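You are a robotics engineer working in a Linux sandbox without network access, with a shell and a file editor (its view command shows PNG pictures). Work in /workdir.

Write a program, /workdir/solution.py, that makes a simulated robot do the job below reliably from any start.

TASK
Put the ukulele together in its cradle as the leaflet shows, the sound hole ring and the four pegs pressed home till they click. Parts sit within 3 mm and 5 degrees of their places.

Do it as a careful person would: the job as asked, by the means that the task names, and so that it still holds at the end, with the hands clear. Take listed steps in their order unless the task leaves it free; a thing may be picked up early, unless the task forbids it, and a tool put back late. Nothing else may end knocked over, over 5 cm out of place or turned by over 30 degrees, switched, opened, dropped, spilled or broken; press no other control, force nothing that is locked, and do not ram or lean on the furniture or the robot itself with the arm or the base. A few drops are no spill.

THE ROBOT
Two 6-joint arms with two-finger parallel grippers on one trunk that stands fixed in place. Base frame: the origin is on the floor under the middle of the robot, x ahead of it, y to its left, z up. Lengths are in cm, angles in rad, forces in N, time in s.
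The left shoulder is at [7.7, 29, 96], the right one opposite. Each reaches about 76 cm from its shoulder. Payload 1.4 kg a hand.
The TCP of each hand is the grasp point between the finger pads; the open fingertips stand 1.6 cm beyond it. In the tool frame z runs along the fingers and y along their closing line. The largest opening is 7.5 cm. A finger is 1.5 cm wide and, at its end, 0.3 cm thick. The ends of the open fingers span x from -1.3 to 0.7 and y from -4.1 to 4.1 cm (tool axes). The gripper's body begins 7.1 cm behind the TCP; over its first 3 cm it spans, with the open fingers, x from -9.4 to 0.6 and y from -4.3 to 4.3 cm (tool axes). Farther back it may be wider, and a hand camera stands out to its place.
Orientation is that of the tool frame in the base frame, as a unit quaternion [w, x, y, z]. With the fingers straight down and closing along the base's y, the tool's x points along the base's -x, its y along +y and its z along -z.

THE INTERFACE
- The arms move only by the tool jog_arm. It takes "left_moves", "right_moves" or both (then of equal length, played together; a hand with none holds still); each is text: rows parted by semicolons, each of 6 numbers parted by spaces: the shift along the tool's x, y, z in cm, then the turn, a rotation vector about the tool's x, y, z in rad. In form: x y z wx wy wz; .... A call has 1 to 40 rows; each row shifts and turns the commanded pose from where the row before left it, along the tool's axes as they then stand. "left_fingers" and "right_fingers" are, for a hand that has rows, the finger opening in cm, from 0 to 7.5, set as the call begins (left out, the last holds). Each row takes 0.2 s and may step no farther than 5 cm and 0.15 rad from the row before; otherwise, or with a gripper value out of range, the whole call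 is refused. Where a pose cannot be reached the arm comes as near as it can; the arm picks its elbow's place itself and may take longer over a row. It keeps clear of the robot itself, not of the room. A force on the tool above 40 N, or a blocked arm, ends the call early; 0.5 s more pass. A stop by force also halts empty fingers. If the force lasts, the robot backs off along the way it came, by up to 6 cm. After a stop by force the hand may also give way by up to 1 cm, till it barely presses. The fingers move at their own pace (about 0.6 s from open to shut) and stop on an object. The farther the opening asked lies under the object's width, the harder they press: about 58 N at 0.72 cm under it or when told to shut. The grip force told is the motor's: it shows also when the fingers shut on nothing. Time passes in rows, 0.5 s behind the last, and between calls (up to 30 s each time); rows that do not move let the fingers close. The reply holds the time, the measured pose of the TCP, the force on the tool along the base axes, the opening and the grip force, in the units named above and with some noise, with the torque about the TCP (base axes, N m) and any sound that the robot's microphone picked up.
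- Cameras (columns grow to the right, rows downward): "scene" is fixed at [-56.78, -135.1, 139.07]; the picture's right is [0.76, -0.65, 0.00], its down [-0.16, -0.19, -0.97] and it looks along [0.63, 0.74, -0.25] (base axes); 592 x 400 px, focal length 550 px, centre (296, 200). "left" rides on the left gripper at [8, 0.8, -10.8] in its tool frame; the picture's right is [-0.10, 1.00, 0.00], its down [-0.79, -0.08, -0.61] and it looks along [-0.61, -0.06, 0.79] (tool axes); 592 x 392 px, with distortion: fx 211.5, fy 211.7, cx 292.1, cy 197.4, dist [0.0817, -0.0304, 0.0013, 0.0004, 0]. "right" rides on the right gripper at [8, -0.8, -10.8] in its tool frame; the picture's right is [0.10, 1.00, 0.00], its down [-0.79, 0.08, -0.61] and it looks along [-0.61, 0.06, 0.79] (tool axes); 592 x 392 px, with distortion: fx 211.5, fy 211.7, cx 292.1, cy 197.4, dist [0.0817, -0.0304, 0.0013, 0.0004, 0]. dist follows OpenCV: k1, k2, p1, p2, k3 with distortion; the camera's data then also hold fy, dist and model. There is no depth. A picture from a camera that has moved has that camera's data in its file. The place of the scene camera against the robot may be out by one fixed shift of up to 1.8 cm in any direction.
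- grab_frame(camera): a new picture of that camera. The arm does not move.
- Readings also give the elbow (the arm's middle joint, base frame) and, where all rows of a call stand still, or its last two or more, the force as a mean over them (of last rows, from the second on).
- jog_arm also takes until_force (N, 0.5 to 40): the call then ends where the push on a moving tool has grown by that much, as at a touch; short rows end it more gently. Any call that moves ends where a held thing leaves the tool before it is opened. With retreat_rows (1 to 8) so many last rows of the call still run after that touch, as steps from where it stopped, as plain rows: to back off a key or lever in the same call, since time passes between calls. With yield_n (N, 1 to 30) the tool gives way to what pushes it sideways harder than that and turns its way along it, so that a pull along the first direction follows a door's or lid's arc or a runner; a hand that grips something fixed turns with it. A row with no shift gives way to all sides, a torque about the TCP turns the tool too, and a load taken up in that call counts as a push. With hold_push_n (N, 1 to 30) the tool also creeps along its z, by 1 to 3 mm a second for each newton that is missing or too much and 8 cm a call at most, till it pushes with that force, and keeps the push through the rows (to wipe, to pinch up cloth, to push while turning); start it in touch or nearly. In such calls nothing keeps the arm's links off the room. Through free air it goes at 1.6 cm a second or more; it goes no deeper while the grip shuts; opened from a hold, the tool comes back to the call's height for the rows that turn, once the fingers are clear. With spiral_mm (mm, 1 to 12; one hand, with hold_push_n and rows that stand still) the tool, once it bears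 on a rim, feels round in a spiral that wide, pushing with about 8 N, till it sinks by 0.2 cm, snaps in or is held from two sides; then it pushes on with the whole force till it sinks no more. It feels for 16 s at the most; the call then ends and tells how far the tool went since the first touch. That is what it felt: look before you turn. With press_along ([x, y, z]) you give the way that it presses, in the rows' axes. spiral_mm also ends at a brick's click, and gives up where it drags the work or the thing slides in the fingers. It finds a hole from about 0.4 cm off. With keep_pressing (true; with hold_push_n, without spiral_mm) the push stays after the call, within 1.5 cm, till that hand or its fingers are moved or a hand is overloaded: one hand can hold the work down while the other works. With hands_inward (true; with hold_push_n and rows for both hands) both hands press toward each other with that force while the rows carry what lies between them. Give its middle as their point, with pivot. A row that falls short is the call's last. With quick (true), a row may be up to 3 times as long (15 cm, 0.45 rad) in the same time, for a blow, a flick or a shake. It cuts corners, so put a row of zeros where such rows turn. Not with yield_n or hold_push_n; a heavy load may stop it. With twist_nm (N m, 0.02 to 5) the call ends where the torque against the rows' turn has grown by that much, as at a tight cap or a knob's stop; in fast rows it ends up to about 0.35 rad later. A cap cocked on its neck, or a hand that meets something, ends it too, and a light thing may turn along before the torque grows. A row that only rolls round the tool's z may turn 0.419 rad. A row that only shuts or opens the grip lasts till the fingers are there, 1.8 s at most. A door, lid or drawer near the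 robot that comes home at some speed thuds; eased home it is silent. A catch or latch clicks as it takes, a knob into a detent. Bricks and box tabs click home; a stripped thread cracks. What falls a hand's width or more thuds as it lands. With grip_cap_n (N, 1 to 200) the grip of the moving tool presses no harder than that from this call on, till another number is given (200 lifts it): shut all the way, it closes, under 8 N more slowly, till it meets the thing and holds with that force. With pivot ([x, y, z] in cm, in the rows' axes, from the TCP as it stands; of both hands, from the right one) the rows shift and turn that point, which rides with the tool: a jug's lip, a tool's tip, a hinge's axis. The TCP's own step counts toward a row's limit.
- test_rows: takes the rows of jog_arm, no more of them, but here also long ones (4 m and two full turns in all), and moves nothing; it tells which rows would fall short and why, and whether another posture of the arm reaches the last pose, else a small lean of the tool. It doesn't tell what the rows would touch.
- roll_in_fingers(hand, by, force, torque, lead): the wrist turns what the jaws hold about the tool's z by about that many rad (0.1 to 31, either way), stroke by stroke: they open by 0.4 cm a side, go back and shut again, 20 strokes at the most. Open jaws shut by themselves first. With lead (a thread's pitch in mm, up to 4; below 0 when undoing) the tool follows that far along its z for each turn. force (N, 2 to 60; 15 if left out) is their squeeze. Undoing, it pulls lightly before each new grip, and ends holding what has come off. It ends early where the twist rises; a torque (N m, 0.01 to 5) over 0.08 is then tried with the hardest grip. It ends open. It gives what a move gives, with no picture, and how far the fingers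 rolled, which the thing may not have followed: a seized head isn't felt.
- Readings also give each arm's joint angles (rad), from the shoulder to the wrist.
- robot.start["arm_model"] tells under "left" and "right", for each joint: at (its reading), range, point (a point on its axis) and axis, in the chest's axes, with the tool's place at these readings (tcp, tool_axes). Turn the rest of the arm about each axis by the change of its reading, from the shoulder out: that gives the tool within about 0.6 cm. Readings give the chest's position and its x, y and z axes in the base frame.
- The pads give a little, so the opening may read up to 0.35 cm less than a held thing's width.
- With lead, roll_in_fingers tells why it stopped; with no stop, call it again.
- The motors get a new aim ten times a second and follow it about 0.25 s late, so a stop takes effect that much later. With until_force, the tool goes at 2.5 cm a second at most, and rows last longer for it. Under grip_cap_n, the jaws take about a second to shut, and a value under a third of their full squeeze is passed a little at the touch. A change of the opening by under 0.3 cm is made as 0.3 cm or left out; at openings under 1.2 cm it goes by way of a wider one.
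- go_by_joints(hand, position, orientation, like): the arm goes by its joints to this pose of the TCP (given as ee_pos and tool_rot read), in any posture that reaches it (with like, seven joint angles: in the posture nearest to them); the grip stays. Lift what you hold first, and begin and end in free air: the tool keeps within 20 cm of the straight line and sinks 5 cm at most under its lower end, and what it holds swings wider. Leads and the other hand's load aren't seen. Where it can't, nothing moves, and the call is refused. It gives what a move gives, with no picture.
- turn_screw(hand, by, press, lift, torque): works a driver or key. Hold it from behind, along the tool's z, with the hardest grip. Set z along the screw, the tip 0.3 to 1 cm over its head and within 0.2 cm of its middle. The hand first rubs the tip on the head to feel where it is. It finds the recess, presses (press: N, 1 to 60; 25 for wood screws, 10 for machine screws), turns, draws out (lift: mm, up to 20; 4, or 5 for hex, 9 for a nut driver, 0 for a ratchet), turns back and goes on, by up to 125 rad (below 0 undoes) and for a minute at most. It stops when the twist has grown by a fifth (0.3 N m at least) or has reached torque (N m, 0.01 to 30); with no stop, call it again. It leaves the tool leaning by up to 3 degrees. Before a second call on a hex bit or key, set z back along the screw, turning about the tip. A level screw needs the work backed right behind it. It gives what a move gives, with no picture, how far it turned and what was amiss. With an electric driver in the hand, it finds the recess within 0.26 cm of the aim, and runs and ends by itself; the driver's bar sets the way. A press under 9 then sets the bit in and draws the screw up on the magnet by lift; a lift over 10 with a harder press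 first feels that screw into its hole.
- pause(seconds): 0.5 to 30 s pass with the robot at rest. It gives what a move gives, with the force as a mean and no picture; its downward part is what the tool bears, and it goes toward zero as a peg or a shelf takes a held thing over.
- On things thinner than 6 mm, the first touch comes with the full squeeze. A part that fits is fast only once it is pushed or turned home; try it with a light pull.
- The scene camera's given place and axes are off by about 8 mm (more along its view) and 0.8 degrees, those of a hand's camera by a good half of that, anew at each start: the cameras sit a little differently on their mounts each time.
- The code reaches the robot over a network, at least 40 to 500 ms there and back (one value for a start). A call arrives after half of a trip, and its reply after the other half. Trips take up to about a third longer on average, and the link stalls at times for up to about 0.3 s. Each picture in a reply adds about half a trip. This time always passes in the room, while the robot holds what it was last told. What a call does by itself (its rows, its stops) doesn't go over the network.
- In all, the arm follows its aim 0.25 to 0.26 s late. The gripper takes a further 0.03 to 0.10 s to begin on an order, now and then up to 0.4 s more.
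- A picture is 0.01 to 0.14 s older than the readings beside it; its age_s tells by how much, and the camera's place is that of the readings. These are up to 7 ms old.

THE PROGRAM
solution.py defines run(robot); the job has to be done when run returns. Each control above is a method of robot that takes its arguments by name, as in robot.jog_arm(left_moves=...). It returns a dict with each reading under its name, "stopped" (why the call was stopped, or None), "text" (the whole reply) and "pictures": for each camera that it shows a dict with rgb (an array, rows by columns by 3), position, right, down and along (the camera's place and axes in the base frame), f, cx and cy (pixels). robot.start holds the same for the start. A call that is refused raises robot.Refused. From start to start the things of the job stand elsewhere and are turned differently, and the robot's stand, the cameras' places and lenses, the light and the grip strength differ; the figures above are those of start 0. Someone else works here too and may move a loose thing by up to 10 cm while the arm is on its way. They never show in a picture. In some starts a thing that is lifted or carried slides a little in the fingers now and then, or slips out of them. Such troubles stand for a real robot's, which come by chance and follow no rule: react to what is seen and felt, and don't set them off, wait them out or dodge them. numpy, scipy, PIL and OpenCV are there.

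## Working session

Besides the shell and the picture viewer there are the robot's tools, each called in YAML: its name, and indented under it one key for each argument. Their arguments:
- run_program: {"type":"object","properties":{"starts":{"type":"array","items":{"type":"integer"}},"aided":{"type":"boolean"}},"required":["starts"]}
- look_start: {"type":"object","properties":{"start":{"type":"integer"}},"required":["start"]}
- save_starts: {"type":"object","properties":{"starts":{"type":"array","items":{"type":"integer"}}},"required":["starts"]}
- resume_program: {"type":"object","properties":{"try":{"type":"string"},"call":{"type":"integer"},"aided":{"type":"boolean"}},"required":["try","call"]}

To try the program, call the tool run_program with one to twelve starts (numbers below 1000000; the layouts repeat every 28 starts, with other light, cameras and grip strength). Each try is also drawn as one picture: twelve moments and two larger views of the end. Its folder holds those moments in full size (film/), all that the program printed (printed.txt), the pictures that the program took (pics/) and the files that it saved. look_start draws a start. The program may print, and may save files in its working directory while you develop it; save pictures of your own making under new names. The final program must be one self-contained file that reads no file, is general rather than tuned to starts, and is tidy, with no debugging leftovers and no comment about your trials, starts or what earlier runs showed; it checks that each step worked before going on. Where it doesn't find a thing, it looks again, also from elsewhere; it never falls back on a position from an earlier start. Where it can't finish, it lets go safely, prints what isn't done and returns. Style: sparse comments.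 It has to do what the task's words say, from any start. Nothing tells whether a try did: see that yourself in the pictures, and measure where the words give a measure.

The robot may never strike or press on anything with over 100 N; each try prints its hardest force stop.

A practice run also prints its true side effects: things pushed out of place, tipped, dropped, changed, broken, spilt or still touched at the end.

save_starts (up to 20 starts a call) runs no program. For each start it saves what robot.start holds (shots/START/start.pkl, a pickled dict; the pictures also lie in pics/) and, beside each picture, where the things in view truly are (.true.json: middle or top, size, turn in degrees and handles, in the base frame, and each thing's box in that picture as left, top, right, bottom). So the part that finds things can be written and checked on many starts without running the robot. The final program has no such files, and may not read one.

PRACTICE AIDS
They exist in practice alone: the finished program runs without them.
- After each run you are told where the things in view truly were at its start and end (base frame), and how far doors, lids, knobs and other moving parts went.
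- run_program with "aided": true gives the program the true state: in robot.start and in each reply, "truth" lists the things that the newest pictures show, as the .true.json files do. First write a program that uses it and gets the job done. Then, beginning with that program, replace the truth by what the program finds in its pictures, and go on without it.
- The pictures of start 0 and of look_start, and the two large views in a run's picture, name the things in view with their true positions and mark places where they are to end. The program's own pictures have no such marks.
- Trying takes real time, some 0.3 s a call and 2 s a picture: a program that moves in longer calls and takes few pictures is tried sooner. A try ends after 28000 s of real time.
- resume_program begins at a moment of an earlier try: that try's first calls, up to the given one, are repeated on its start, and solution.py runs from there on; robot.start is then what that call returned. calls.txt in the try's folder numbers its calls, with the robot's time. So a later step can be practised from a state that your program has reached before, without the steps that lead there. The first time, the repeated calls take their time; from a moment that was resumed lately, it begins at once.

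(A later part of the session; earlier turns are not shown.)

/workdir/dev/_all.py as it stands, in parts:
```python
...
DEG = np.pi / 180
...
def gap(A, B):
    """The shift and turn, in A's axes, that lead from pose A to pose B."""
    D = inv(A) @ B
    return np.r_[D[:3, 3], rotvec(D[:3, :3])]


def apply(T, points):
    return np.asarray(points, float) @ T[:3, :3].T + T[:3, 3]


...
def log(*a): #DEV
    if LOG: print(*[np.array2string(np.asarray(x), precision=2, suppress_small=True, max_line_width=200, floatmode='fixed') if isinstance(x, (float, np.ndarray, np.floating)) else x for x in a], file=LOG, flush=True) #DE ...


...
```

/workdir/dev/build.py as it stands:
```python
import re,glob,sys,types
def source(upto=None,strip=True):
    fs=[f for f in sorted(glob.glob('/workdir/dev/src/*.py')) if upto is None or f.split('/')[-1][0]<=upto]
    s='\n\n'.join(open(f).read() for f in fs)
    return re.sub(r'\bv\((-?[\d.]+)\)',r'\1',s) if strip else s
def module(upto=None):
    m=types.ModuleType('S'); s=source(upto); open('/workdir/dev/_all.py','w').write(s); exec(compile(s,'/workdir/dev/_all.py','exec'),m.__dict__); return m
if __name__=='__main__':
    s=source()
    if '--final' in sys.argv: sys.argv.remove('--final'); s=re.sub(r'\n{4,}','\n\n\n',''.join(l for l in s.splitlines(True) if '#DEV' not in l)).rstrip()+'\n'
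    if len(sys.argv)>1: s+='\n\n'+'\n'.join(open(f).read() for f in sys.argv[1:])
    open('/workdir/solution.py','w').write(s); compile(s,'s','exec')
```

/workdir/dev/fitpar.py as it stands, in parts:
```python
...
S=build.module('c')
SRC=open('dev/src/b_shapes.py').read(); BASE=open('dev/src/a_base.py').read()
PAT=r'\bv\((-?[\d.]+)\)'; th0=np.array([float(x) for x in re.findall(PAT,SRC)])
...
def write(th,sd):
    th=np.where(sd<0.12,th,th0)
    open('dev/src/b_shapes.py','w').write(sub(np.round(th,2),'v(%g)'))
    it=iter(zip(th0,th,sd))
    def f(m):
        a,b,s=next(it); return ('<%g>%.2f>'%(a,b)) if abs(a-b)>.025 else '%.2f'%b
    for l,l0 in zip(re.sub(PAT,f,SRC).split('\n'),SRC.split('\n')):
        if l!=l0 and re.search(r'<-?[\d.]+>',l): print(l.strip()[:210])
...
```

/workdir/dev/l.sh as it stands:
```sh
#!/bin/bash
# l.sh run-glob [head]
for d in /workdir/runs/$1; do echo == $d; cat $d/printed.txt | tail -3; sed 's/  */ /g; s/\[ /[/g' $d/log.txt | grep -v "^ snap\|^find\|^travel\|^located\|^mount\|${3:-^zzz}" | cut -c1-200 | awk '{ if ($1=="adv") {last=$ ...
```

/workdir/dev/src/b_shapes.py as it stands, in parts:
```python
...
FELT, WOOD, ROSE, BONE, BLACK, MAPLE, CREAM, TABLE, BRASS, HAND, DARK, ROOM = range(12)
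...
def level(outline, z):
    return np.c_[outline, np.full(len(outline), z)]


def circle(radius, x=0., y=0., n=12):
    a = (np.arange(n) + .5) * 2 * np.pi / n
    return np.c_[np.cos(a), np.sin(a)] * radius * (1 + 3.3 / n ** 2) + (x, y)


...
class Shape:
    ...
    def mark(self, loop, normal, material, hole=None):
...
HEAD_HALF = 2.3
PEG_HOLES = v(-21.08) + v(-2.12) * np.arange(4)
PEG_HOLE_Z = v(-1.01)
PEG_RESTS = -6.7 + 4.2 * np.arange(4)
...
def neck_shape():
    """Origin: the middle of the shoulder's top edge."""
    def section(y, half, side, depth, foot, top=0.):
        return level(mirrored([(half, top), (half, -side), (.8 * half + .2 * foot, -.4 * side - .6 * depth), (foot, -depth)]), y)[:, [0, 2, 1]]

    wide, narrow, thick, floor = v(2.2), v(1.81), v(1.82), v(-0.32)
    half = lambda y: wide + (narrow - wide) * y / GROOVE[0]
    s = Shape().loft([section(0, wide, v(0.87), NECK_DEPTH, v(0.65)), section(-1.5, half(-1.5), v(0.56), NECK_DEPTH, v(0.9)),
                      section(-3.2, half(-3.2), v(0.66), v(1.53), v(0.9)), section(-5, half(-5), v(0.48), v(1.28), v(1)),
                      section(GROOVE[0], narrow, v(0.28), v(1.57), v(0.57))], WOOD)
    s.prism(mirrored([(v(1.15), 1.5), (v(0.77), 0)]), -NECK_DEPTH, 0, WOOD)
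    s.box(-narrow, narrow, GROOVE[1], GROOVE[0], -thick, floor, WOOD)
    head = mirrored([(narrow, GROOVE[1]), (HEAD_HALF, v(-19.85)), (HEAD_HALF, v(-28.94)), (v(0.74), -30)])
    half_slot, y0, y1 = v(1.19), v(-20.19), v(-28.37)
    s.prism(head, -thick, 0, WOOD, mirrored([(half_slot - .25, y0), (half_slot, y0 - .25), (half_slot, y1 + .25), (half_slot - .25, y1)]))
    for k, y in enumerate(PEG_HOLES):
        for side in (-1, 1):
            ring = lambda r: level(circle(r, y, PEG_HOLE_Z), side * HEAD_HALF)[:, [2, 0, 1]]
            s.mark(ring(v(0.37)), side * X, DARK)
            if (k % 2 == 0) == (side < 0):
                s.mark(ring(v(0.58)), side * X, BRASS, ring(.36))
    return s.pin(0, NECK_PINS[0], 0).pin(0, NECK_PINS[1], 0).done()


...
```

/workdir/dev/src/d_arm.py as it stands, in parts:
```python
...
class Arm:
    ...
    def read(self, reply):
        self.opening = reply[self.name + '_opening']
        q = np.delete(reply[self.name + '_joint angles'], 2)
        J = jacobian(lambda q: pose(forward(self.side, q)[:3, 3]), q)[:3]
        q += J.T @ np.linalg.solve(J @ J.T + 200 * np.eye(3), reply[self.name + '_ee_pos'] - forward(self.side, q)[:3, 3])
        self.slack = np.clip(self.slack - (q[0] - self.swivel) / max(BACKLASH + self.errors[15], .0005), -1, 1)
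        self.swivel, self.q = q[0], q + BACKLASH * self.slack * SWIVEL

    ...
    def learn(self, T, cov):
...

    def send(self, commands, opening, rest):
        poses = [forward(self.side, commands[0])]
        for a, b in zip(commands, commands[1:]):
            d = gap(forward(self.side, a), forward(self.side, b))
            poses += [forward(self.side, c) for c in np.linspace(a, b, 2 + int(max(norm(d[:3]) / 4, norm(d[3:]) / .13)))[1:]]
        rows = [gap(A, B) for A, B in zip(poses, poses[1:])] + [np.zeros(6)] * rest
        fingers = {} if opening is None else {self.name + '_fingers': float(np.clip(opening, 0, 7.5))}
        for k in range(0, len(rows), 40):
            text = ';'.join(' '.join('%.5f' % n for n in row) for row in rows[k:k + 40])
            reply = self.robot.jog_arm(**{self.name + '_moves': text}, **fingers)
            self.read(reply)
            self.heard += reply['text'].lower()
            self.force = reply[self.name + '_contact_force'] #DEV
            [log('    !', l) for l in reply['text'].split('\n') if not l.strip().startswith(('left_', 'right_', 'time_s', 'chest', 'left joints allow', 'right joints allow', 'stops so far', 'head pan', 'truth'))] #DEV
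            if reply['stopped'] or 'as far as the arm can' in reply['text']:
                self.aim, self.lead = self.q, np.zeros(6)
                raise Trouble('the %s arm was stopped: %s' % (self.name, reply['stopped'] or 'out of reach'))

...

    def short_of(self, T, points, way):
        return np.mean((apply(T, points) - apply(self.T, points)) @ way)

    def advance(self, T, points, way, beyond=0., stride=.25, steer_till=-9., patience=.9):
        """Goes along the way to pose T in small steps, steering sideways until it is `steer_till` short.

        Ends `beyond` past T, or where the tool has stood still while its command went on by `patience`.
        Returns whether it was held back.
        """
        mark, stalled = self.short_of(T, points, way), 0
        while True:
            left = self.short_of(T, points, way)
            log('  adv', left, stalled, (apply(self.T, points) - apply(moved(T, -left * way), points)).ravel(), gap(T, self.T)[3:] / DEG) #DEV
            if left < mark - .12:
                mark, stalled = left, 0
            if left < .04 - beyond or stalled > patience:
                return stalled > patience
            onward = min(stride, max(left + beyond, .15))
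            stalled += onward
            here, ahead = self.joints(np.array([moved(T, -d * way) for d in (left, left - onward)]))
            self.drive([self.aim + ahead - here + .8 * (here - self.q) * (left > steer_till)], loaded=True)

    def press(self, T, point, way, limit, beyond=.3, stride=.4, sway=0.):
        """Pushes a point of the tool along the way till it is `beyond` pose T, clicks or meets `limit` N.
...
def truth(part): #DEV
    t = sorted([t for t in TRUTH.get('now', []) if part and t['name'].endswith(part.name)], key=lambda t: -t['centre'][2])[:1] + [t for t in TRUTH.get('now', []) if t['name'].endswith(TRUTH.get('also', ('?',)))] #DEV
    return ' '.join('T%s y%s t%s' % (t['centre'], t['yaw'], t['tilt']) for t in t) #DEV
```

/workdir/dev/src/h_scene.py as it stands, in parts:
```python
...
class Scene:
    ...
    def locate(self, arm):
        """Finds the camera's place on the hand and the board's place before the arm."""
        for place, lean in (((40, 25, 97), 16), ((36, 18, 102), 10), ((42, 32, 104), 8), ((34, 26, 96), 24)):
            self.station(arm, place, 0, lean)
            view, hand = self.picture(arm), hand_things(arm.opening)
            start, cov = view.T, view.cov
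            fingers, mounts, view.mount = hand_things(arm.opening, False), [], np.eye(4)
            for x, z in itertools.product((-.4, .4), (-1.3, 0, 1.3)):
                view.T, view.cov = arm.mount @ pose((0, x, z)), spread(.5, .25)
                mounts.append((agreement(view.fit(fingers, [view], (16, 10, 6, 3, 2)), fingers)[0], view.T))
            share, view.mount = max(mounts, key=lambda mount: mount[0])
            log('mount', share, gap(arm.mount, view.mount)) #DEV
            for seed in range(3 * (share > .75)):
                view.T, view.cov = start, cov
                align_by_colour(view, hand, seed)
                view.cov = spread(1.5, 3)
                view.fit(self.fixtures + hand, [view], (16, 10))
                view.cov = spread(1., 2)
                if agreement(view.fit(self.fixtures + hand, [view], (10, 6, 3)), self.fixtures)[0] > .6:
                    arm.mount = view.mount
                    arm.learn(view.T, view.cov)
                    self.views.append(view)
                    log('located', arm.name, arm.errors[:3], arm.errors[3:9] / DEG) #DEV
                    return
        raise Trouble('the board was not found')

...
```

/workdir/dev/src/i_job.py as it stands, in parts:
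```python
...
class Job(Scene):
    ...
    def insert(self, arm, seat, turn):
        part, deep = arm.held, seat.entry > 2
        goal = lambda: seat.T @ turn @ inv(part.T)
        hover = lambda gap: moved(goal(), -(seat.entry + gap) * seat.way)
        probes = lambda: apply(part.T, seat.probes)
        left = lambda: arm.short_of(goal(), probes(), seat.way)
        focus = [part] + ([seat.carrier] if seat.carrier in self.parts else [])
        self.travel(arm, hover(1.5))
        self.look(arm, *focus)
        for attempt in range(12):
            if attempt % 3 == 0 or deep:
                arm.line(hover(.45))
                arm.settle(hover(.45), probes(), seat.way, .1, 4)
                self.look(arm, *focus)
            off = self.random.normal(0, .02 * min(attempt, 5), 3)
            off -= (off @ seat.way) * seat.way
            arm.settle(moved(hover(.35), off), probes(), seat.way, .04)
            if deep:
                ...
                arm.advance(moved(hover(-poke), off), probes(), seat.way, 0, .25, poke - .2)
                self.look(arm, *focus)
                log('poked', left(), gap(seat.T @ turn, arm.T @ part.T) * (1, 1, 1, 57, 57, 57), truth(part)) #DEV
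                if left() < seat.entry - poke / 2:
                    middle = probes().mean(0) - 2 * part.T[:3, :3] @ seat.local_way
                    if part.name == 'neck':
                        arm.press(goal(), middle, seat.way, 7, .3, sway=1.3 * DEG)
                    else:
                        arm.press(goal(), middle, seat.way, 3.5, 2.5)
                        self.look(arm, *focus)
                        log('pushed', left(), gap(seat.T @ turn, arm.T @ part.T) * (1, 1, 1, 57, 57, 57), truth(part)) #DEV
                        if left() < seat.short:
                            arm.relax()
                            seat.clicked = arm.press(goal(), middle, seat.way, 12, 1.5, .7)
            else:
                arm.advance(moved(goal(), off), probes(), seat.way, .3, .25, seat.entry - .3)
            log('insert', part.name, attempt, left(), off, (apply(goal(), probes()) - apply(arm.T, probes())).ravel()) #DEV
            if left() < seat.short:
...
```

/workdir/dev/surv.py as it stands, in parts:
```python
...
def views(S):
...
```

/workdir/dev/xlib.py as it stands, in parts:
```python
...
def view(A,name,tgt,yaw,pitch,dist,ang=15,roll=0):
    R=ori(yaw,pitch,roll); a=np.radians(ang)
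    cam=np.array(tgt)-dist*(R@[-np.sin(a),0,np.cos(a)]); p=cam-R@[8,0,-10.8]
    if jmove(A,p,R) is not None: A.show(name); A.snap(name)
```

```bash
cd /workdir/dev; ./l.sh '027*' 80
```

```text
== /workdir/runs/027_start1
    raise Trouble('the %s does not go in' % part.name)
<run_path>.Trouble: the peg does not go in

ROUTE peg 0.03 right lean/tilt [-7.50 0.00] [-6.51 0.00 1.27] True
look right 0.84 513 [-0.30 -0.43 -0.18 0.90 -0.23 -0.08] neck 0.44 34 peg 0.95 57 peg 0.83 48 peg 0.95 65 peg 0.93 67
 refit neck 0.53 0.25 0.02
look right 0.82 607 [-0.07 -0.00 -0.06 0.12 0.39 0.24] neck 1.00 2 peg 0.90 67 peg 0.84 61 peg 0.98 79 peg 0.96 81
 adv 0.03 0.15 [0.17 0.08 0.01] [0.23 0.00 -0.23]
gripped peg 1.90 1.85 [0.06 -0.11 0.05 0.17 0.29 -0.30]
look right 0.78 583 [0.06 -0.01 0.10 -0.00 0.07 0.11] neck 0.93 13 peg 0.83 65 peg 0.90 71 peg 0.96 77 peg 0.94 81
look right 0.82 666 [0.29 -0.28 -0.05 0.03 0.84 -0.76] body 0.90 117 neck 0.78 107 peg 0.91 62 peg 0.83 67 peg 0.81 57
look right 0.82 742 [-0.01 -0.01 -0.06 0.06 -0.02 0.03] body 0.89 109 neck 0.81 128 peg 0.81 69 peg 0.87 70 peg 0.84 62 peg 0.94 44
poke [0.00 0.00 0.00] T[51.2, -20.0, 79.3] y-89.0 t87 T[57.6, -13.2, 78.7] y-91.0 t0 T[51.5, -1.0, 76.9] y-90.0 t0
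 adv -0.04 0.37 [-0.00 -0.05 -0.02] [0.40 0.91 0.01]
look right 0.82 723 [0.02 0.01 -0.05 0.04 0.05 -0.02] body 0.85 78 neck 0.80 135 peg 0.90 67 peg 0.90 79 peg 0.86 62 peg 0.93 43
poked 4.49 [-4.49 0.03 -0.25 -1.07 2.02 -3.10] T[52.6, -20.1, 79.3] y-89.0 t86 T[58.5, -13.2, 78.7] y-88.0 t0 T[51.5, -1.0, 76.9] y-90.0 t0
insert peg 0 4.49 [0.00 0.00 0.00] [4.49 0.17 0.21]
look right 0.79 804 [-0.03 -0.05 -0.03 0.05 0.08 0.12] body 0.90 97 neck 0.74 122 peg 0.87 67 peg 0.89 83 peg 0.83 69 peg 0.88 59
poke [-0.00 0.03 0.04] T[52.2, -20.3, 79.4] y-87.0 t88 T[58.5, -13.2, 78.7] y-88.0 t0 T[51.5, -1.0, 76.9] y-90.0 t0
 adv 0.03 0.25 [-0.00 0.02 0.04] [0.03 0.12 -0.08]
look right 0.78 867 [-0.01 0.00 -0.04 0.08 0.00 -0.11] body 0.83 89 neck 0.71 173 peg 0.91 59 peg 0.89 88 peg 0.86 76 peg 0.94 64
poked 3.47 [-3.47 -0.01 0.10 -0.62 0.04 0.07] T[53.6, -20.2, 79.6] y-87.0 t88 T[58.5, -13.2, 78.6] y-88.0 t0 T[51.5, -1.0, 76.9] y-90.0 t0
 press 0 3.04 [0.01 -0.10 0.28] [-0.61 -0.16 0.13] [-3.50 -0.90 -0.20] T[54.1, -20.3, 79.7] y-87.0 t88 T[58.5, -13.2, 78.7] y-89.0 t0 T[51.5, -1.0, 76.9] y-90.0 t0
 press 0.26 2.84 [0.01 -0.10 0.31] [-0.79 0.21 0.12] [-3.70 -0.60 -0.60] T[54.3, -20.2, 79.7] y-87.0 t88 T[58.6, -13.2, 78.7] y-88.0 t0 T[51.5, -1.0, 76.9] y-90.0 t0
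 press 0.73 2.82 [0.01 -0.11 0.31] [-0.80 0.77 0.09] [-4.40 -0.60 -1.10] T[54.3, -20.3, 79.7] y-87.0 t87 T[58.6, -13.2, 78.7] y-88.0 t0 T[51.5, -1.0, 76.9] y-90.0 t0
 press 1.14 2.75 [0.01 -0.14 0.32] [-0.96 1.03 0.08] [-2.40 0.10 1.80] T[54.3, -20.3, 79.8] y-87.0 t87 T[58.6, -13.2, 78.7] y-88.0 t0 T[51.5, -1.0, 76.9] y-90.0 t0
 press 1.62 2.73 [0.01 -0.15 0.32] [-0.96 1.00 0.07] [-4.30 0.80 1.30] T[54.3, -20.3, 79.8] y-87.0 t87 T[58.6, -13.2, 78.7] y-88.0 t0 T[51.5, -1.0, 76.9] y-90.0 t0
 press 2.04 2.66 [0.01 -0.13 0.37] [-0.92 1.02 0.06] [-0.70 0.90 0.80] T[54.3, -20.3, 79.8] y-87.0 t87 T[58.6, -13.2, 78.7] y-88.0 t0 T[51.5, -1.0, 76.9] y-90.0 t0
 press 2.55 2.67 [0.01 -0.14 0.35] [-0.84 1.06 0.09] [-5.50 0.40 1.60] T[54.3, -20.3, 79.8] y-87.0 t87 T[58.6, -13.2, 78.7] y-88.0 t0 T[51.5, -1.0, 76.9] y-90.0 t0
 press 3.00 2.63 [0.01 -0.16 0.37] [-0.92 0.96 0.02] [-5.20 -0.90 1.00] T[54.3, -20.3, 79.8] y-87.0 t87 T[58.6, -13.2, 78.7] y-88.0 t0 T[51.5, -1.0, 76.9] y-90.0 t0
 press 3.49 2.62 [0.01 -0.17 0.36] [-0.94 1.03 0.02] [-7.20 -0.80 1.10] T[54.3, -20.3, 79.8] y-87.0 t87 T[58.6, -13.2, 78.7] y-88.0 t0 T[51.5, -1.0, 76.9] y-90.0 t0
 press 3.98 2.61 [0.01 -0.20 0.37] [-0.95 1.00 -0.01] [-7.00 0.00 1.40] T[54.4, -20.3, 79.8] y-87.0 t87 T[58.6, -13.2, 78.7] y-88.0 t0 T[51.5, -1.0, 76.9] y-90.0 t0
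look right 0.79 872 [0.14 0.14 0.07 -0.25 0.28 0.03] body 0.87 80 neck 0.69 197 peg 0.90 51 peg 0.94 86 peg 0.87 75 peg 0.92 63
 refit neck 0.69 1.09 0.62
pushed 2.96 [-2.96 -0.05 0.23 -1.19 0.84 -0.69] T[54.4, -20.3, 79.8] y-87.0 t87 T[58.6, -13.2, 78.7] y-88.0 t0 T[51.5, -1.0, 76.9] y-90.0 t0
insert peg 1 2.96 [-0.00 0.03 0.04] [2.95 0.19 -0.25]
look right 0.79 859 [-0.14 -0.12 -0.03 0.20 -0.33 -0.05] body 0.88 99 neck 0.74 155 peg 0.87 60 peg 0.87 86 peg 0.79 72 peg 0.90 63
poke [-0.00 0.06 -0.02] T[52.0, -20.1, 79.3] y-88.0 t88 T[58.2, -13.3, 78.7] y-90.0 t0 T[51.5, -1.0, 76.9] y-90.0 t0
 adv 0.49 1.00 [-0.00 -0.03 -0.11] [0.22 2.28 0.14]
look right 0.80 791 [0.04 0.01 -0.02 0.04 0.14 0.01] body 0.81 92 neck 0.76 139 peg 0.91 60 peg 0.93 86 peg 0.86 71 peg 1.00 34
poked 4.45 [-4.45 0.08 -0.11 -0.71 2.26 -1.00] T[52.7, -20.2, 79.5] y-87.0 t85 T[58.6, -13.2, 78.7] y-88.0 t0 T[51.5, -1.0, 76.9] y-90.0 t0
insert peg 2 4.45 [-0.00 0.06 -0.02] [4.45 0.10 0.09]
look right 0.79 795 [-0.00 -0.05 0.06 0.02 0.00 0.04] body 0.86 95 neck 0.73 129 peg 0.89 60 peg 0.88 86 peg 0.82 73 peg 0.97 33
poke [-0.00 0.02 0.06] T[52.4, -20.2, 79.5] y-87.0 t87 T[58.6, -13.2, 78.7] y-88.0 t0 T[51.5, -1.0, 76.9] y-90.0 t0
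 adv 0.95 1.00 [-0.00 0.03 -0.15] [-0.05 0.61 0.30]
look right 0.78 825 [0.02 0.06 -0.03 -0.10 0.03 -0.11] body 0.88 99 neck 0.70 151 peg 0.90 60 peg 0.93 89 peg 0.83 77 peg 1.00 34
 refit neck 0.70 1.10 0.49
poked 4.47 [-4.47 0.16 -0.23 -0.24 2.21 0.14] T[52.7, -20.2, 79.4] y-87.0 t86 T[58.6, -13.2, 78.7] y-88.0 t0 T[51.5, -1.0, 76.9] y-90.0 t0
insert peg 3 4.47 [-0.00 0.02 0.06] [4.47 0.03 0.20]
look right 0.76 823 [-0.04 -0.04 0.02 0.08 -0.08 0.14] body 0.82 103 neck 0.68 145 peg 0.90 59 peg 0.85 86 peg 0.79 71 peg 0.97 38
 refit neck 0.68 1.07 0.50
poke [0.00 -0.08 0.05] T[52.5, -20.4, 79.5] y-87.0 t88 T[58.6, -13.2, 78.7] y-88.0 t0 T[51.5, -1.0, 76.9] y-90.0 t0
 adv 1.01 1.00 [0.00 -0.05 -0.26] [0.05 0.70 0.11]
look right 0.78 826 [0.04 0.04 -0.01 -0.15 0.08 -0.05] body 0.84 97 neck 0.67 147 peg 0.90 62 peg 0.87 89 peg 0.83 77 peg 0.97 33
 refit neck 0.67 1.11 0.49
poked 4.56 [-4.56 -0.15 0.04 0.01 -1.46 -0.53] T[52.7, -20.4, 79.3] y-87.0 t88 T[58.6, -13.2, 78.7] y-88.0 t0 T[51.5, -1.0, 76.9] y-90.0 t0
insert peg 4 4.56 [0.00 -0.08 0.05] [4.55 0.34 -0.07]
look right 0.79 802 [-0.08 0.00 -0.03 0.14 -0.20 -0.03] body 0.82 95 neck 0.71 137 peg 0.89 58 peg 0.90 87 peg 0.84 75 peg 1.00 29
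poke [-0.00 0.09 -0.01] T[52.5, -20.4, 79.3] y-87.0 t88 T[58.6, -13.2, 78.7] y-88.0 t0 T[51.5, -1.0, 76.9] y-90.0 t0
 adv 0.95 1.00 [-0.01 0.14 -0.32] [-0.21 0.74 -0.50]
look right 0.78 820 [0.10 -0.02 -0.01 0.06 0.21 0.05] body 0.84 98 neck 0.69 139 peg 0.94 59 peg 0.90 88 peg 0.85 75 peg 1.00 37
 refit neck 0.69 1.06 0.48
poked 4.56 [-4.56 0.24 -0.47 -0.15 2.09 0.82] T[52.7, -20.1, 79.1] y-86.0 t87 T[58.6, -13.2, 78.7] y-88.0 t0 T[51.5, -1.0, 76.9] y-90.0 t0
insert peg 5 4.56 [-0.00 0.09 -0.01] [4.56 -0.05 0.45]
look right 0.77 821 [-0.03 -0.03 0.07 -0.12 -0.06 -0.00] body 0.79 100 neck 0.69 136 peg 0.95 59 peg 0.85 87 peg 0.85 74 peg 1.00 32
 refit neck 0.69 1.10 0.49
poke [0.01 -0.12 0.10] T[52.7, -20.3, 79.4] y-87.0 t88 T[58.6, -13.2, 78.7] y-88.0 t0 T[51.5, -1.0, 76.9] y-90.0 t0
 adv 1.10 1.00 [-0.00 0.01 -0.11] [0.18 0.73 0.01]
look right 0.79 824 [0.01 0.08 -0.07 -0.05 0.00 0.02] body 0.81 101 neck 0.69 142 peg 0.92 60 peg 0.87 91 peg 0.87 77 peg 0.97 33
 refit neck 0.69 1.10 0.49
poked 4.56 [-4.56 -0.03 0.03 -0.42 0.63 0.07] T[52.7, -20.4, 79.4] y-87.0 t87 T[58.6, -13.2, 78.7] y-88.0 t0 T[51.5, -1.0, 76.9] y-90.0 t0
insert peg 6 4.56 [0.01 -0.12 0.10] [4.55 0.23 -0.06]
look right 0.76 814 [-0.01 -0.03 0.10 0.11 0.02 -0.03] body 0.83 104 neck 0.67 145 peg 0.92 59 peg 0.85 91 peg 0.81 77 peg 1.00 18
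 refit neck 0.67 1.07 0.47
poke [0.00 -0.04 0.06] T[52.6, -20.4, 79.6] y-87.0 t87 T[58.6, -13.2, 78.7] y-88.0 t0 T[51.5, -1.0, 76.9] y-90.0 t0
 adv 0.01 0.18 [-0.00 0.06 0.12] [-0.17 -0.01 -0.19]
look right 0.80 881 [-0.03 -0.02 -0.11 0.03 -0.08 0.05] body 0.85 99 neck 0.71 159 peg 0.92 52 peg 0.88 97 peg 0.83 78 peg 0.94 61
poked 3.40 [-3.40 -0.05 0.22 0.16 0.17 0.31] T[53.8, -20.3, 79.7] y-87.0 t87 T[58.6, -13.2, 78.7] y-88.0 t0 T[51.5, -1.0, 76.9] y-90.0 t0
 press 0 2.93 [0.00 -0.01 0.30] [0.41 0.12 0.23] [0.20 0.30 1.00] T[54.3, -20.3, 79.7] y-87.0 t87 T[58.5, -13.2, 78.7] y-88.0 t0 T[51.5, -1.0, 76.9] y-90.0 t0
 press 0.49 2.91 [0.00 -0.04 0.28] [0.30 0.77 0.20] [-4.60 0.70 -0.30] T[54.3, -20.3, 79.7] y-87.0 t87 T[58.6, -13.3, 78.7] y-88.0 t0 T[51.5, -1.0, 76.9] y-90.0 t0
 press 0.92 2.85 [0.00 -0.07 0.31] [0.18 0.80 0.19] [-1.40 -0.30 2.10] T[54.3, -20.3, 79.7] y-87.0 t87 T[58.6, -13.3, 78.7] y-88.0 t0 T[51.5, -1.0, 76.9] y-90.0 t0
 press 1.43 2.86 [0.01 -0.09 0.30] [0.15 0.95 0.17] [-5.20 0.00 0.80] T[54.3, -20.3, 79.7] y-87.0 t87 T[58.6, -13.3, 78.7] y-88.0 t0 T[51.5, -1.0, 76.9] y-90.0 t0
 press 1.88 2.81 [0.01 -0.12 0.32] [0.05 0.85 0.16] [-2.80 -0.30 1.40] T[54.3, -20.3, 79.7] y-87.0 t87 T[58.6, -13.3, 78.7] y-88.0 t0 T[51.5, -1.0, 76.9] y-90.0 t0
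```

```bash
cd /workdir; python - <<'E'
import cv2,numpy as np
ims=[]
for n in (2,3,4,5):
    im=cv2.imread('/workdir/runs/027_start1/o%03d.jpg'%n)
    y,x=((360,500) if n==2 else (240,500))
    ims.append(cv2.resize((255*(im[y:y+260,x:x+190]/255.)**.7).astype(np.uint8),None,fx=2.6,fy=2.6,interpolation=cv2.INTER_CUBIC))
cv2.imwrite('/workdir/runs/m.jpg',np.hstack(ims))
E
```

```text
(no output)
```

View /workdir/runs/m.jpg

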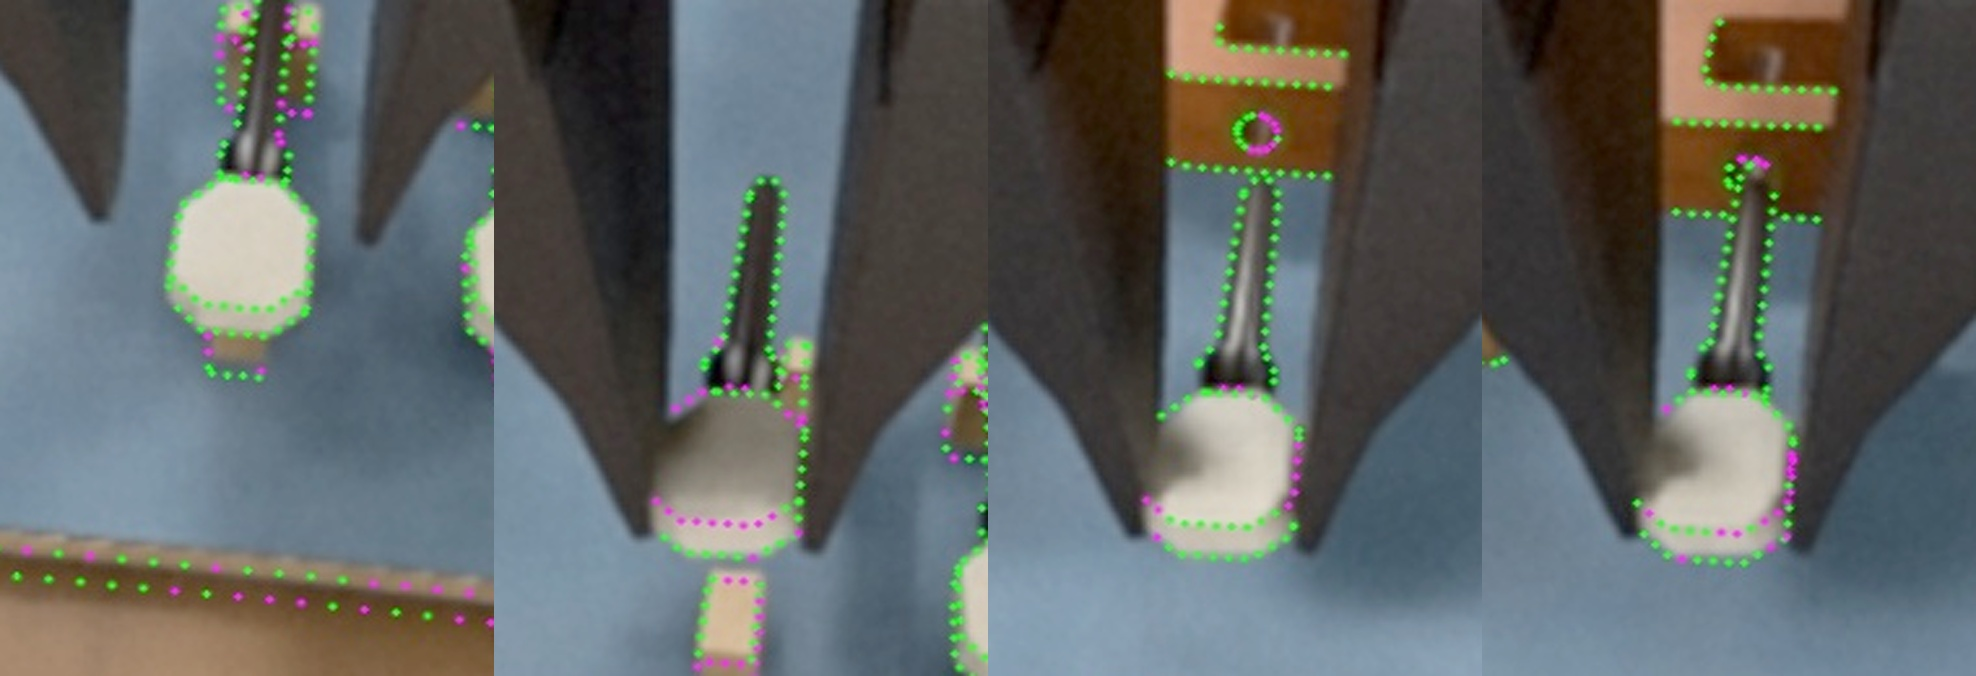

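```bash
cd /workdir/dev; python - <<'E'
def sub(f,a,b,n=1):
    s=open(f).read(); assert a in s,(f,a); open(f,'w').write(s.replace(a,b,n))
sub('src/b_shapes.py',"PEG_HOLE_Z = v(-1.01)","PEG_HOLE_Z = v(-0.91)")
sub('src/b_shapes.py','''        for side in (-1, 1):
            ring = lambda r: level(circle(r, y, PEG_HOLE_Z), side * HEAD_HALF)[:, [2, 0, 1]]
            s.mark(ring(v(0.37)), side * X, DARK)
            if (k % 2 == 0) == (side < 0):
                s.mark(ring(v(0.58)), side * X, BRASS, ring(.36))
''','''        side = 1 if k % 2 else -1
        s.mark(level(circle(v(0.58), y, PEG_HOLE_Z), side * HEAD_HALF)[:, [2, 0, 1]], side * X, BRASS)
''')
sub('src/d_arm.py',"reply = self.robot.jog_arm(**{self.name + '_moves': text}, **fingers)","reply = self.robot.jog_arm(**{self.name + '_moves': text}, **fingers, **options)")
sub('src/d_arm.py',"def send(self, commands, opening, rest):","def send(self, commands, opening, rest, **options):")
sub('src/d_arm.py',"    def short_of(",'''    def squeeze(self, newtons):
        self.send([self.aim + self.lead], None, 2, grip_cap_n=newtons)
        log('squeeze', newtons, self.opening, self.pinch) #DEV

    def short_of(''')
sub('src/d_arm.py',"            self.force = reply[self.name + '_contact_force'] #DEV","            self.force, self.pinch = reply[self.name + '_contact_force'], reply[self.name + '_finger_force'] #DEV")
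sub('src/d_arm.py',"gap(T, self.T)[3:] / DEG) #DEV\n            if left < mark","gap(T, self.T)[3:] / DEG, truth(self.held)) #DEV\n            if left < mark")
sub('src/h_scene.py',"        arm.learn(view.T, view.cov)\n        self.views = self.views[-5:] + [view]\n","""        arm.learn(view.T, view.cov)
        self.views = self.views[-5:] + [view]
        if arm.held: log('  held', gap(before[arm.held][0], arm.held.T) * (1, 1, 1, 57, 57, 57), apply(arm.T @ arm.held.T, arm.held.middle), np.arcsin((arm.T @ arm.held.T)[2, :2]) / DEG, truth(arm.held)) #DEV
""")
sub('src/i_job.py',"""                        arm.press(goal(), middle, seat.way, 3.5, 2.5)
""","""                        arm.squeeze(10)
                        log('STEER') #DEV
                        arm.advance(goal(), apply(part.T, [(-6.3, 0, 0)]), seat.way, 2.5, .35, patience=3)
                        arm.squeeze(200)
""")
sub('src/i_job.py',"for attempt in range(12):","for attempt in range(5):")
E
sed -i "s/TRUTH\['also'\]=('neck','work board')/TRUTH['also']=('neck',)/" cfg.txt; python build.py run_a.py
```

```text
(no output)
```

resume_program:
  try: "024_start1"
  call: 76
  aided: true

```text
start 1: the program ran to its end; ended at 225 s after 75 calls; force stops 0; side effects: uk peg0 is still touched; picture: runs/028_start1/film.png
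truly, at the start (base frame, cm): ukulele neck middle [41.5, -19.2, 77.2], turned -90.0 degrees; ukulele fretboard middle [40.0, 25.0, 76.0], turned -90.0 degrees; ebony string nut middle [54.5, 33.5, 76.2], turned -90.0 degrees; ukulele bridge middle [37.1, 1.3, 75.4], turned 152.0 degrees; bridge saddle middle [62.0, 29.3, 75.4], turned 18.0 degrees; sound hole ring middle [56.0, 39.3, 75.4], turned -36.0 degrees; friction peg middle [51.3, -35.0, 76.5], turned 0.0 degrees; friction peg middle [55.5, -35.0, 76.5], turned 0.0 degrees; friction peg middle [59.7, -35.0, 76.5], turned 0.0 degrees; friction peg middle [63.9, -35.0, 76.5], turned 0.0 degrees; blue patch plug middle [60.5, 43.2, 74.7], turned -90.0 degrees; blue patch plug middle [60.5, 47.4, 74.7], turned -90.0 degrees; red patch plug middle [60.5, 51.6, 74.7], turned -90.0 degrees
truly, at the end (base frame, cm): ukulele neck middle [58.4, -13.3, 78.7], turned -89.0 degrees; ukulele fretboard middle [40.0, 25.0, 76.0], turned -90.0 degrees; ukulele bridge middle [37.1, 1.3, 75.4], turned 152.0 degrees; bridge saddle middle [62.0, 29.3, 75.4], turned 18.0 degrees; sound hole ring middle [55.8, 39.1, 75.5], turned -40.0 degrees; friction peg middle [54.0, -20.1, 79.4], turned -89.0 degrees; friction peg middle [55.5, -35.0, 76.5], turned 0.0 degrees; friction peg middle [59.7, -35.0, 76.5], turned 0.0 degrees; friction peg middle [63.9, -35.0, 76.5], turned 0.0 degrees; ukulele work board middle [51.5, -1.0, 76.9], turned -90.0 degrees; yellow patch plug middle [60.5, -45.2, 74.7], turned -90.0 degrees; yellow patch plug middle [60.5, -49.4, 74.7], turned -90.0 degrees; ukulele kit leaflet middle [83.3, -9.4, 87.3], turned -95.0 degrees; yellow pedal lead middle [71.4, -47.3, 74.3]; ukulele body middle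 [58.1, 12.9, 78.0], turned -90.0 degrees; green patch plug middle [60.5, -53.6, 74.7], turned -90.0 degrees

  File "solution.py", line 690, in drive
    self.send(commands, opening, rest)
    ~~~~~~~~~^^^^^^^^^^^^^^^^^^^^^^^^^
  File "solution.py", line 680, in send
    raise Trouble('the %s arm was stopped: %s' % (self.name, reply['stopped'] or 'out of reach'))
<run_path>.Trouble: the right arm was stopped: stopped in row 2 (right hand): the arm was blocked; the commanded pose is now the measured one
```

```bash
cd /workdir; sed 's/  */ /g; s/\[ /[/g' runs/028_start1/log.txt | grep -v "^ snap\|^find\|^travel\|^look\|^ refit" | cut -c1-200 | awk '{ if ($1=="STEER") s=1; if ($1=="pushed") s=0; if ($1=="adv" && !s) {last=$0} else { last=""; print } }' | head -70
```

```text
ROUTE peg 0.03 right lean/tilt [-7.50 0.00] [-6.51 0.00 1.27] True
gripped peg 1.90 1.79 [0.08 -0.01 0.19 0.14 -0.02 -0.03]
 held [0.02 -0.02 -0.01 -0.05 0.20 -0.16] [-6.80 -47.68 4.13] [-0.63 -0.12] T[51.2, -34.9, 79.0] y0.0 t90 T[57.6, -13.3, 78.7] y-91.0 t0
 held [-0.04 -0.00 0.11 -0.16 -0.82 0.00] [-8.17 -33.05 4.85] [-0.01 -0.49] T[49.9, -20.1, 79.6] y-90.0 t90 T[57.6, -13.3, 78.7] y-91.0 t0
 held [-0.00 0.01 -0.02 -0.17 0.34 0.15] [-6.89 -32.99 4.57] [-0.62 -0.16] T[51.2, -20.0, 79.4] y-90.0 t90 T[57.6, -13.3, 78.7] y-91.0 t0
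poke [0.00 0.00 0.00] T[51.4, -20.1, 79.5] y-91.0 t90 T[57.6, -13.3, 78.7] y-91.0 t0
 held [-0.07 -0.01 0.12 -0.22 -0.63 -0.13] [-5.41 -32.96 4.90] [0.76 0.03] T[52.7, -20.0, 79.6] y-91.0 t90 T[57.7, -13.2, 78.7] y-91.0 t0
poked 3.50 [-3.50 0.00 0.28 -0.01 -0.29 -0.46] T[52.7, -20.0, 79.6] y-91.0 t90 T[57.7, -13.2, 78.7] y-91.0 t0
squeeze 10 1.85 13.80
STEER
 adv 3.47 0 [-0.00 0.04 0.20] [0.08 -0.29 0.47] T[52.8, -20.0, 79.5] y-91.0 t90 T[57.7, -13.2, 78.7] y-91.0 t0
 adv 3.13 0.35 [-0.00 -0.03 0.08] [-0.28 -0.24 0.13] T[53.1, -20.0, 79.5] y-90.0 t91 T[57.7, -13.2, 78.7] y-91.0 t0
 adv 2.86 0.35 [-0.00 -0.05 0.05] [0.09 0.38 0.13] T[53.4, -20.0, 79.4] y-90.0 t91 T[57.8, -13.2, 78.7] y-90.0 t1
 adv 2.75 0.35 [-0.00 -0.07 0.12] [0.31 0.83 0.06] T[53.5, -20.0, 79.5] y-90.0 t91 T[57.9, -13.2, 78.7] y-90.0 t0
 adv 2.70 0.70 [-0.00 -0.05 0.07] [0.17 0.74 -0.33] T[53.5, -20.1, 79.5] y-90.0 t91 T[57.9, -13.2, 78.7] y-90.0 t0
 adv 2.34 0.35 [0.00 -0.05 -0.06] [0.23 0.11 0.01] T[53.9, -20.1, 79.3] y-90.0 t92 T[58.2, -13.2, 78.6] y-89.0 t0
 adv 2.17 0.35 [-0.00 -0.05 0.00] [0.01 0.51 -0.07] T[54.0, -20.1, 79.4] y-90.0 t91 T[58.3, -13.2, 78.6] y-89.0 t0
 adv 1.90 0.35 [0.00 -0.03 -0.05] [0.06 0.18 0.05] T[54.3, -20.0, 79.4] y-90.0 t92 T[58.6, -13.2, 78.6] y-88.0 t0
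 adv 1.90 0.35 [-0.00 -0.07 0.01] [0.15 0.49 -0.03] T[54.3, -20.0, 79.4] y-90.0 t92 T[58.5, -13.2, 78.7] y-88.0 t0
 adv 1.87 0.70 [-0.00 -0.06 0.08] [0.03 1.32 -0.12] T[54.3, -20.0, 79.5] y-90.0 t91 T[58.6, -13.2, 78.7] y-88.0 t0
 adv 1.81 1.05 [0.00 -0.10 -0.21] [0.14 0.92 -0.01] T[54.3, -20.0, 79.2] y-90.0 t94 T[58.6, -13.2, 78.7] y-88.0 t2
 adv 1.78 1.40 [0.00 -0.09 -0.18] [0.12 0.84 -0.00] T[54.3, -20.0, 79.2] y-90.0 t94 T[58.6, -13.2, 78.7] y-88.0 t2
 adv 1.77 1.75 [0.00 -0.08 -0.17] [0.10 0.82 -0.00] T[54.3, -20.0, 79.3] y-90.0 t94 T[58.6, -13.2, 78.7] y-88.0 t2
 adv 1.76 0.35 [0.00 -0.08 -0.12] [0.10 0.81 -0.00] T[54.3, -20.0, 79.3] y-90.0 t94 T[58.6, -13.2, 78.7] y-88.0 t1
 adv 1.74 0.70 [-0.00 -0.08 -0.05] [0.10 0.83 0.00] T[54.4, -20.0, 79.4] y-90.0 t93 T[58.6, -13.2, 78.7] y-88.0 t1
 adv 1.73 1.05 [-0.00 -0.07 -0.01] [0.17 1.14 0.05] T[54.4, -20.0, 79.4] y-90.0 t93 T[58.6, -13.2, 78.7] y-88.0 t1
 adv 1.66 1.40 [0.00 -0.17 -0.16] [0.43 0.87 -0.12] T[54.4, -20.0, 79.3] y-90.0 t94 T[58.6, -13.1, 78.7] y-88.0 t2
 adv 1.65 1.75 [0.00 -0.12 -0.12] [0.33 0.85 0.00] T[54.4, -20.0, 79.3] y-90.0 t94 T[58.6, -13.1, 78.7] y-88.0 t2
 adv 1.61 0.35 [-0.00 -0.12 -0.01] [0.34 0.90 -0.00] T[54.4, -20.0, 79.4] y-90.0 t93 T[58.7, -13.1, 78.8] y-88.0 t1
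 adv 1.56 0.70 [-0.00 -0.11 0.08] [0.39 1.03 -0.01] T[54.4, -20.0, 79.5] y-90.0 t93 T[58.7, -13.1, 78.8] y-88.0 t1
 adv 1.51 1.05 [0.00 -0.10 -0.15] [0.32 0.78 -0.00] T[54.5, -20.0, 79.3] y-90.0 t94 T[58.7, -13.1, 78.8] y-88.0 t3
 adv 1.50 0.35 [0.00 -0.02 -0.13] [-0.07 0.85 -0.18] T[54.5, -20.0, 79.3] y-90.0 t94 T[58.7, -13.1, 78.8] y-88.0 t3
 adv 1.47 0.70 [0.00 -0.06 -0.09] [0.09 0.78 -0.07] T[54.5, -20.0, 79.4] y-90.0 t95 T[58.7, -13.1, 78.8] y-88.0 t3
 adv 1.42 1.05 [0.00 -0.06 -0.06] [0.13 0.86 -0.08] T[54.6, -20.0, 79.4] y-90.0 t94 T[58.8, -13.1, 78.9] y-87.0 t3
 adv 1.35 1.40 [-0.00 -0.07 -0.03] [0.21 0.75 -0.08] T[54.6, -20.0, 79.4] y-90.0 t95 T[58.8, -13.1, 78.9] y-87.0 t3
 adv 1.31 0.35 [-0.00 -0.07 -0.03] [0.21 0.71 -0.08] T[54.7, -20.0, 79.4] y-90.0 t95 T[58.8, -13.1, 78.9] y-87.0 t3
 adv 1.25 0.70 [-0.00 -0.08 -0.04] [0.15 0.91 -0.01] T[54.7, -20.0, 79.5] y-90.0 t95 T[58.8, -13.1, 78.9] y-87.0 t3
 adv 1.18 1.05 [-0.00 -0.09 -0.01] [0.22 0.76 -0.00] T[54.7, -20.0, 79.5] y-90.0 t95 T[58.9, -13.1, 79.0] y-87.0 t3
 adv 1.14 0.35 [-0.00 -0.07 -0.03] [0.12 0.90 0.03] T[54.8, -20.0, 79.5] y-90.0 t95 T[58.9, -13.1, 79.0] y-87.0 t3
 adv 1.08 0.70 [-0.00 -0.10 -0.05] [0.27 0.93 0.02] T[54.8, -20.0, 79.5] y-90.0 t96 T[58.9, -13.1, 79.0] y-87.0 t4
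 adv 1.03 1.05 [-0.00 -0.06 -0.02] [0.12 0.87 0.03] T[54.9, -20.0, 79.5] y-90.0 t96 T[59.0, -13.1, 79.1] y-87.0 t4
 adv 0.98 0.35 [-0.00 -0.09 -0.03] [0.23 0.84 -0.08] T[54.9, -20.0, 79.5] y-90.0 t96 T[59.0, -13.1, 79.1] y-87.0 t4
 adv 0.94 0.70 [-0.00 -0.08 -0.03] [-0.01 0.82 0.01] T[54.9, -20.0, 79.5] y-90.0 t96 T[59.0, -13.1, 79.1] y-87.0 t4
 adv 0.88 1.05 [-0.00 -0.11 -0.05] [0.14 0.82 0.00] T[54.9, -20.0, 79.5] y-90.0 t97 T[59.0, -13.1, 79.1] y-87.0 t5
 adv 0.81 0.35 [-0.00 -0.10 -0.05] [0.13 0.78 0.00] T[55.0, -20.0, 79.5] y-90.0 t97 T[59.1, -13.1, 79.2] y-86.0 t5
 ! stopped in row 2 (right hand): the arm was blocked; the commanded pose is now the measured one
```

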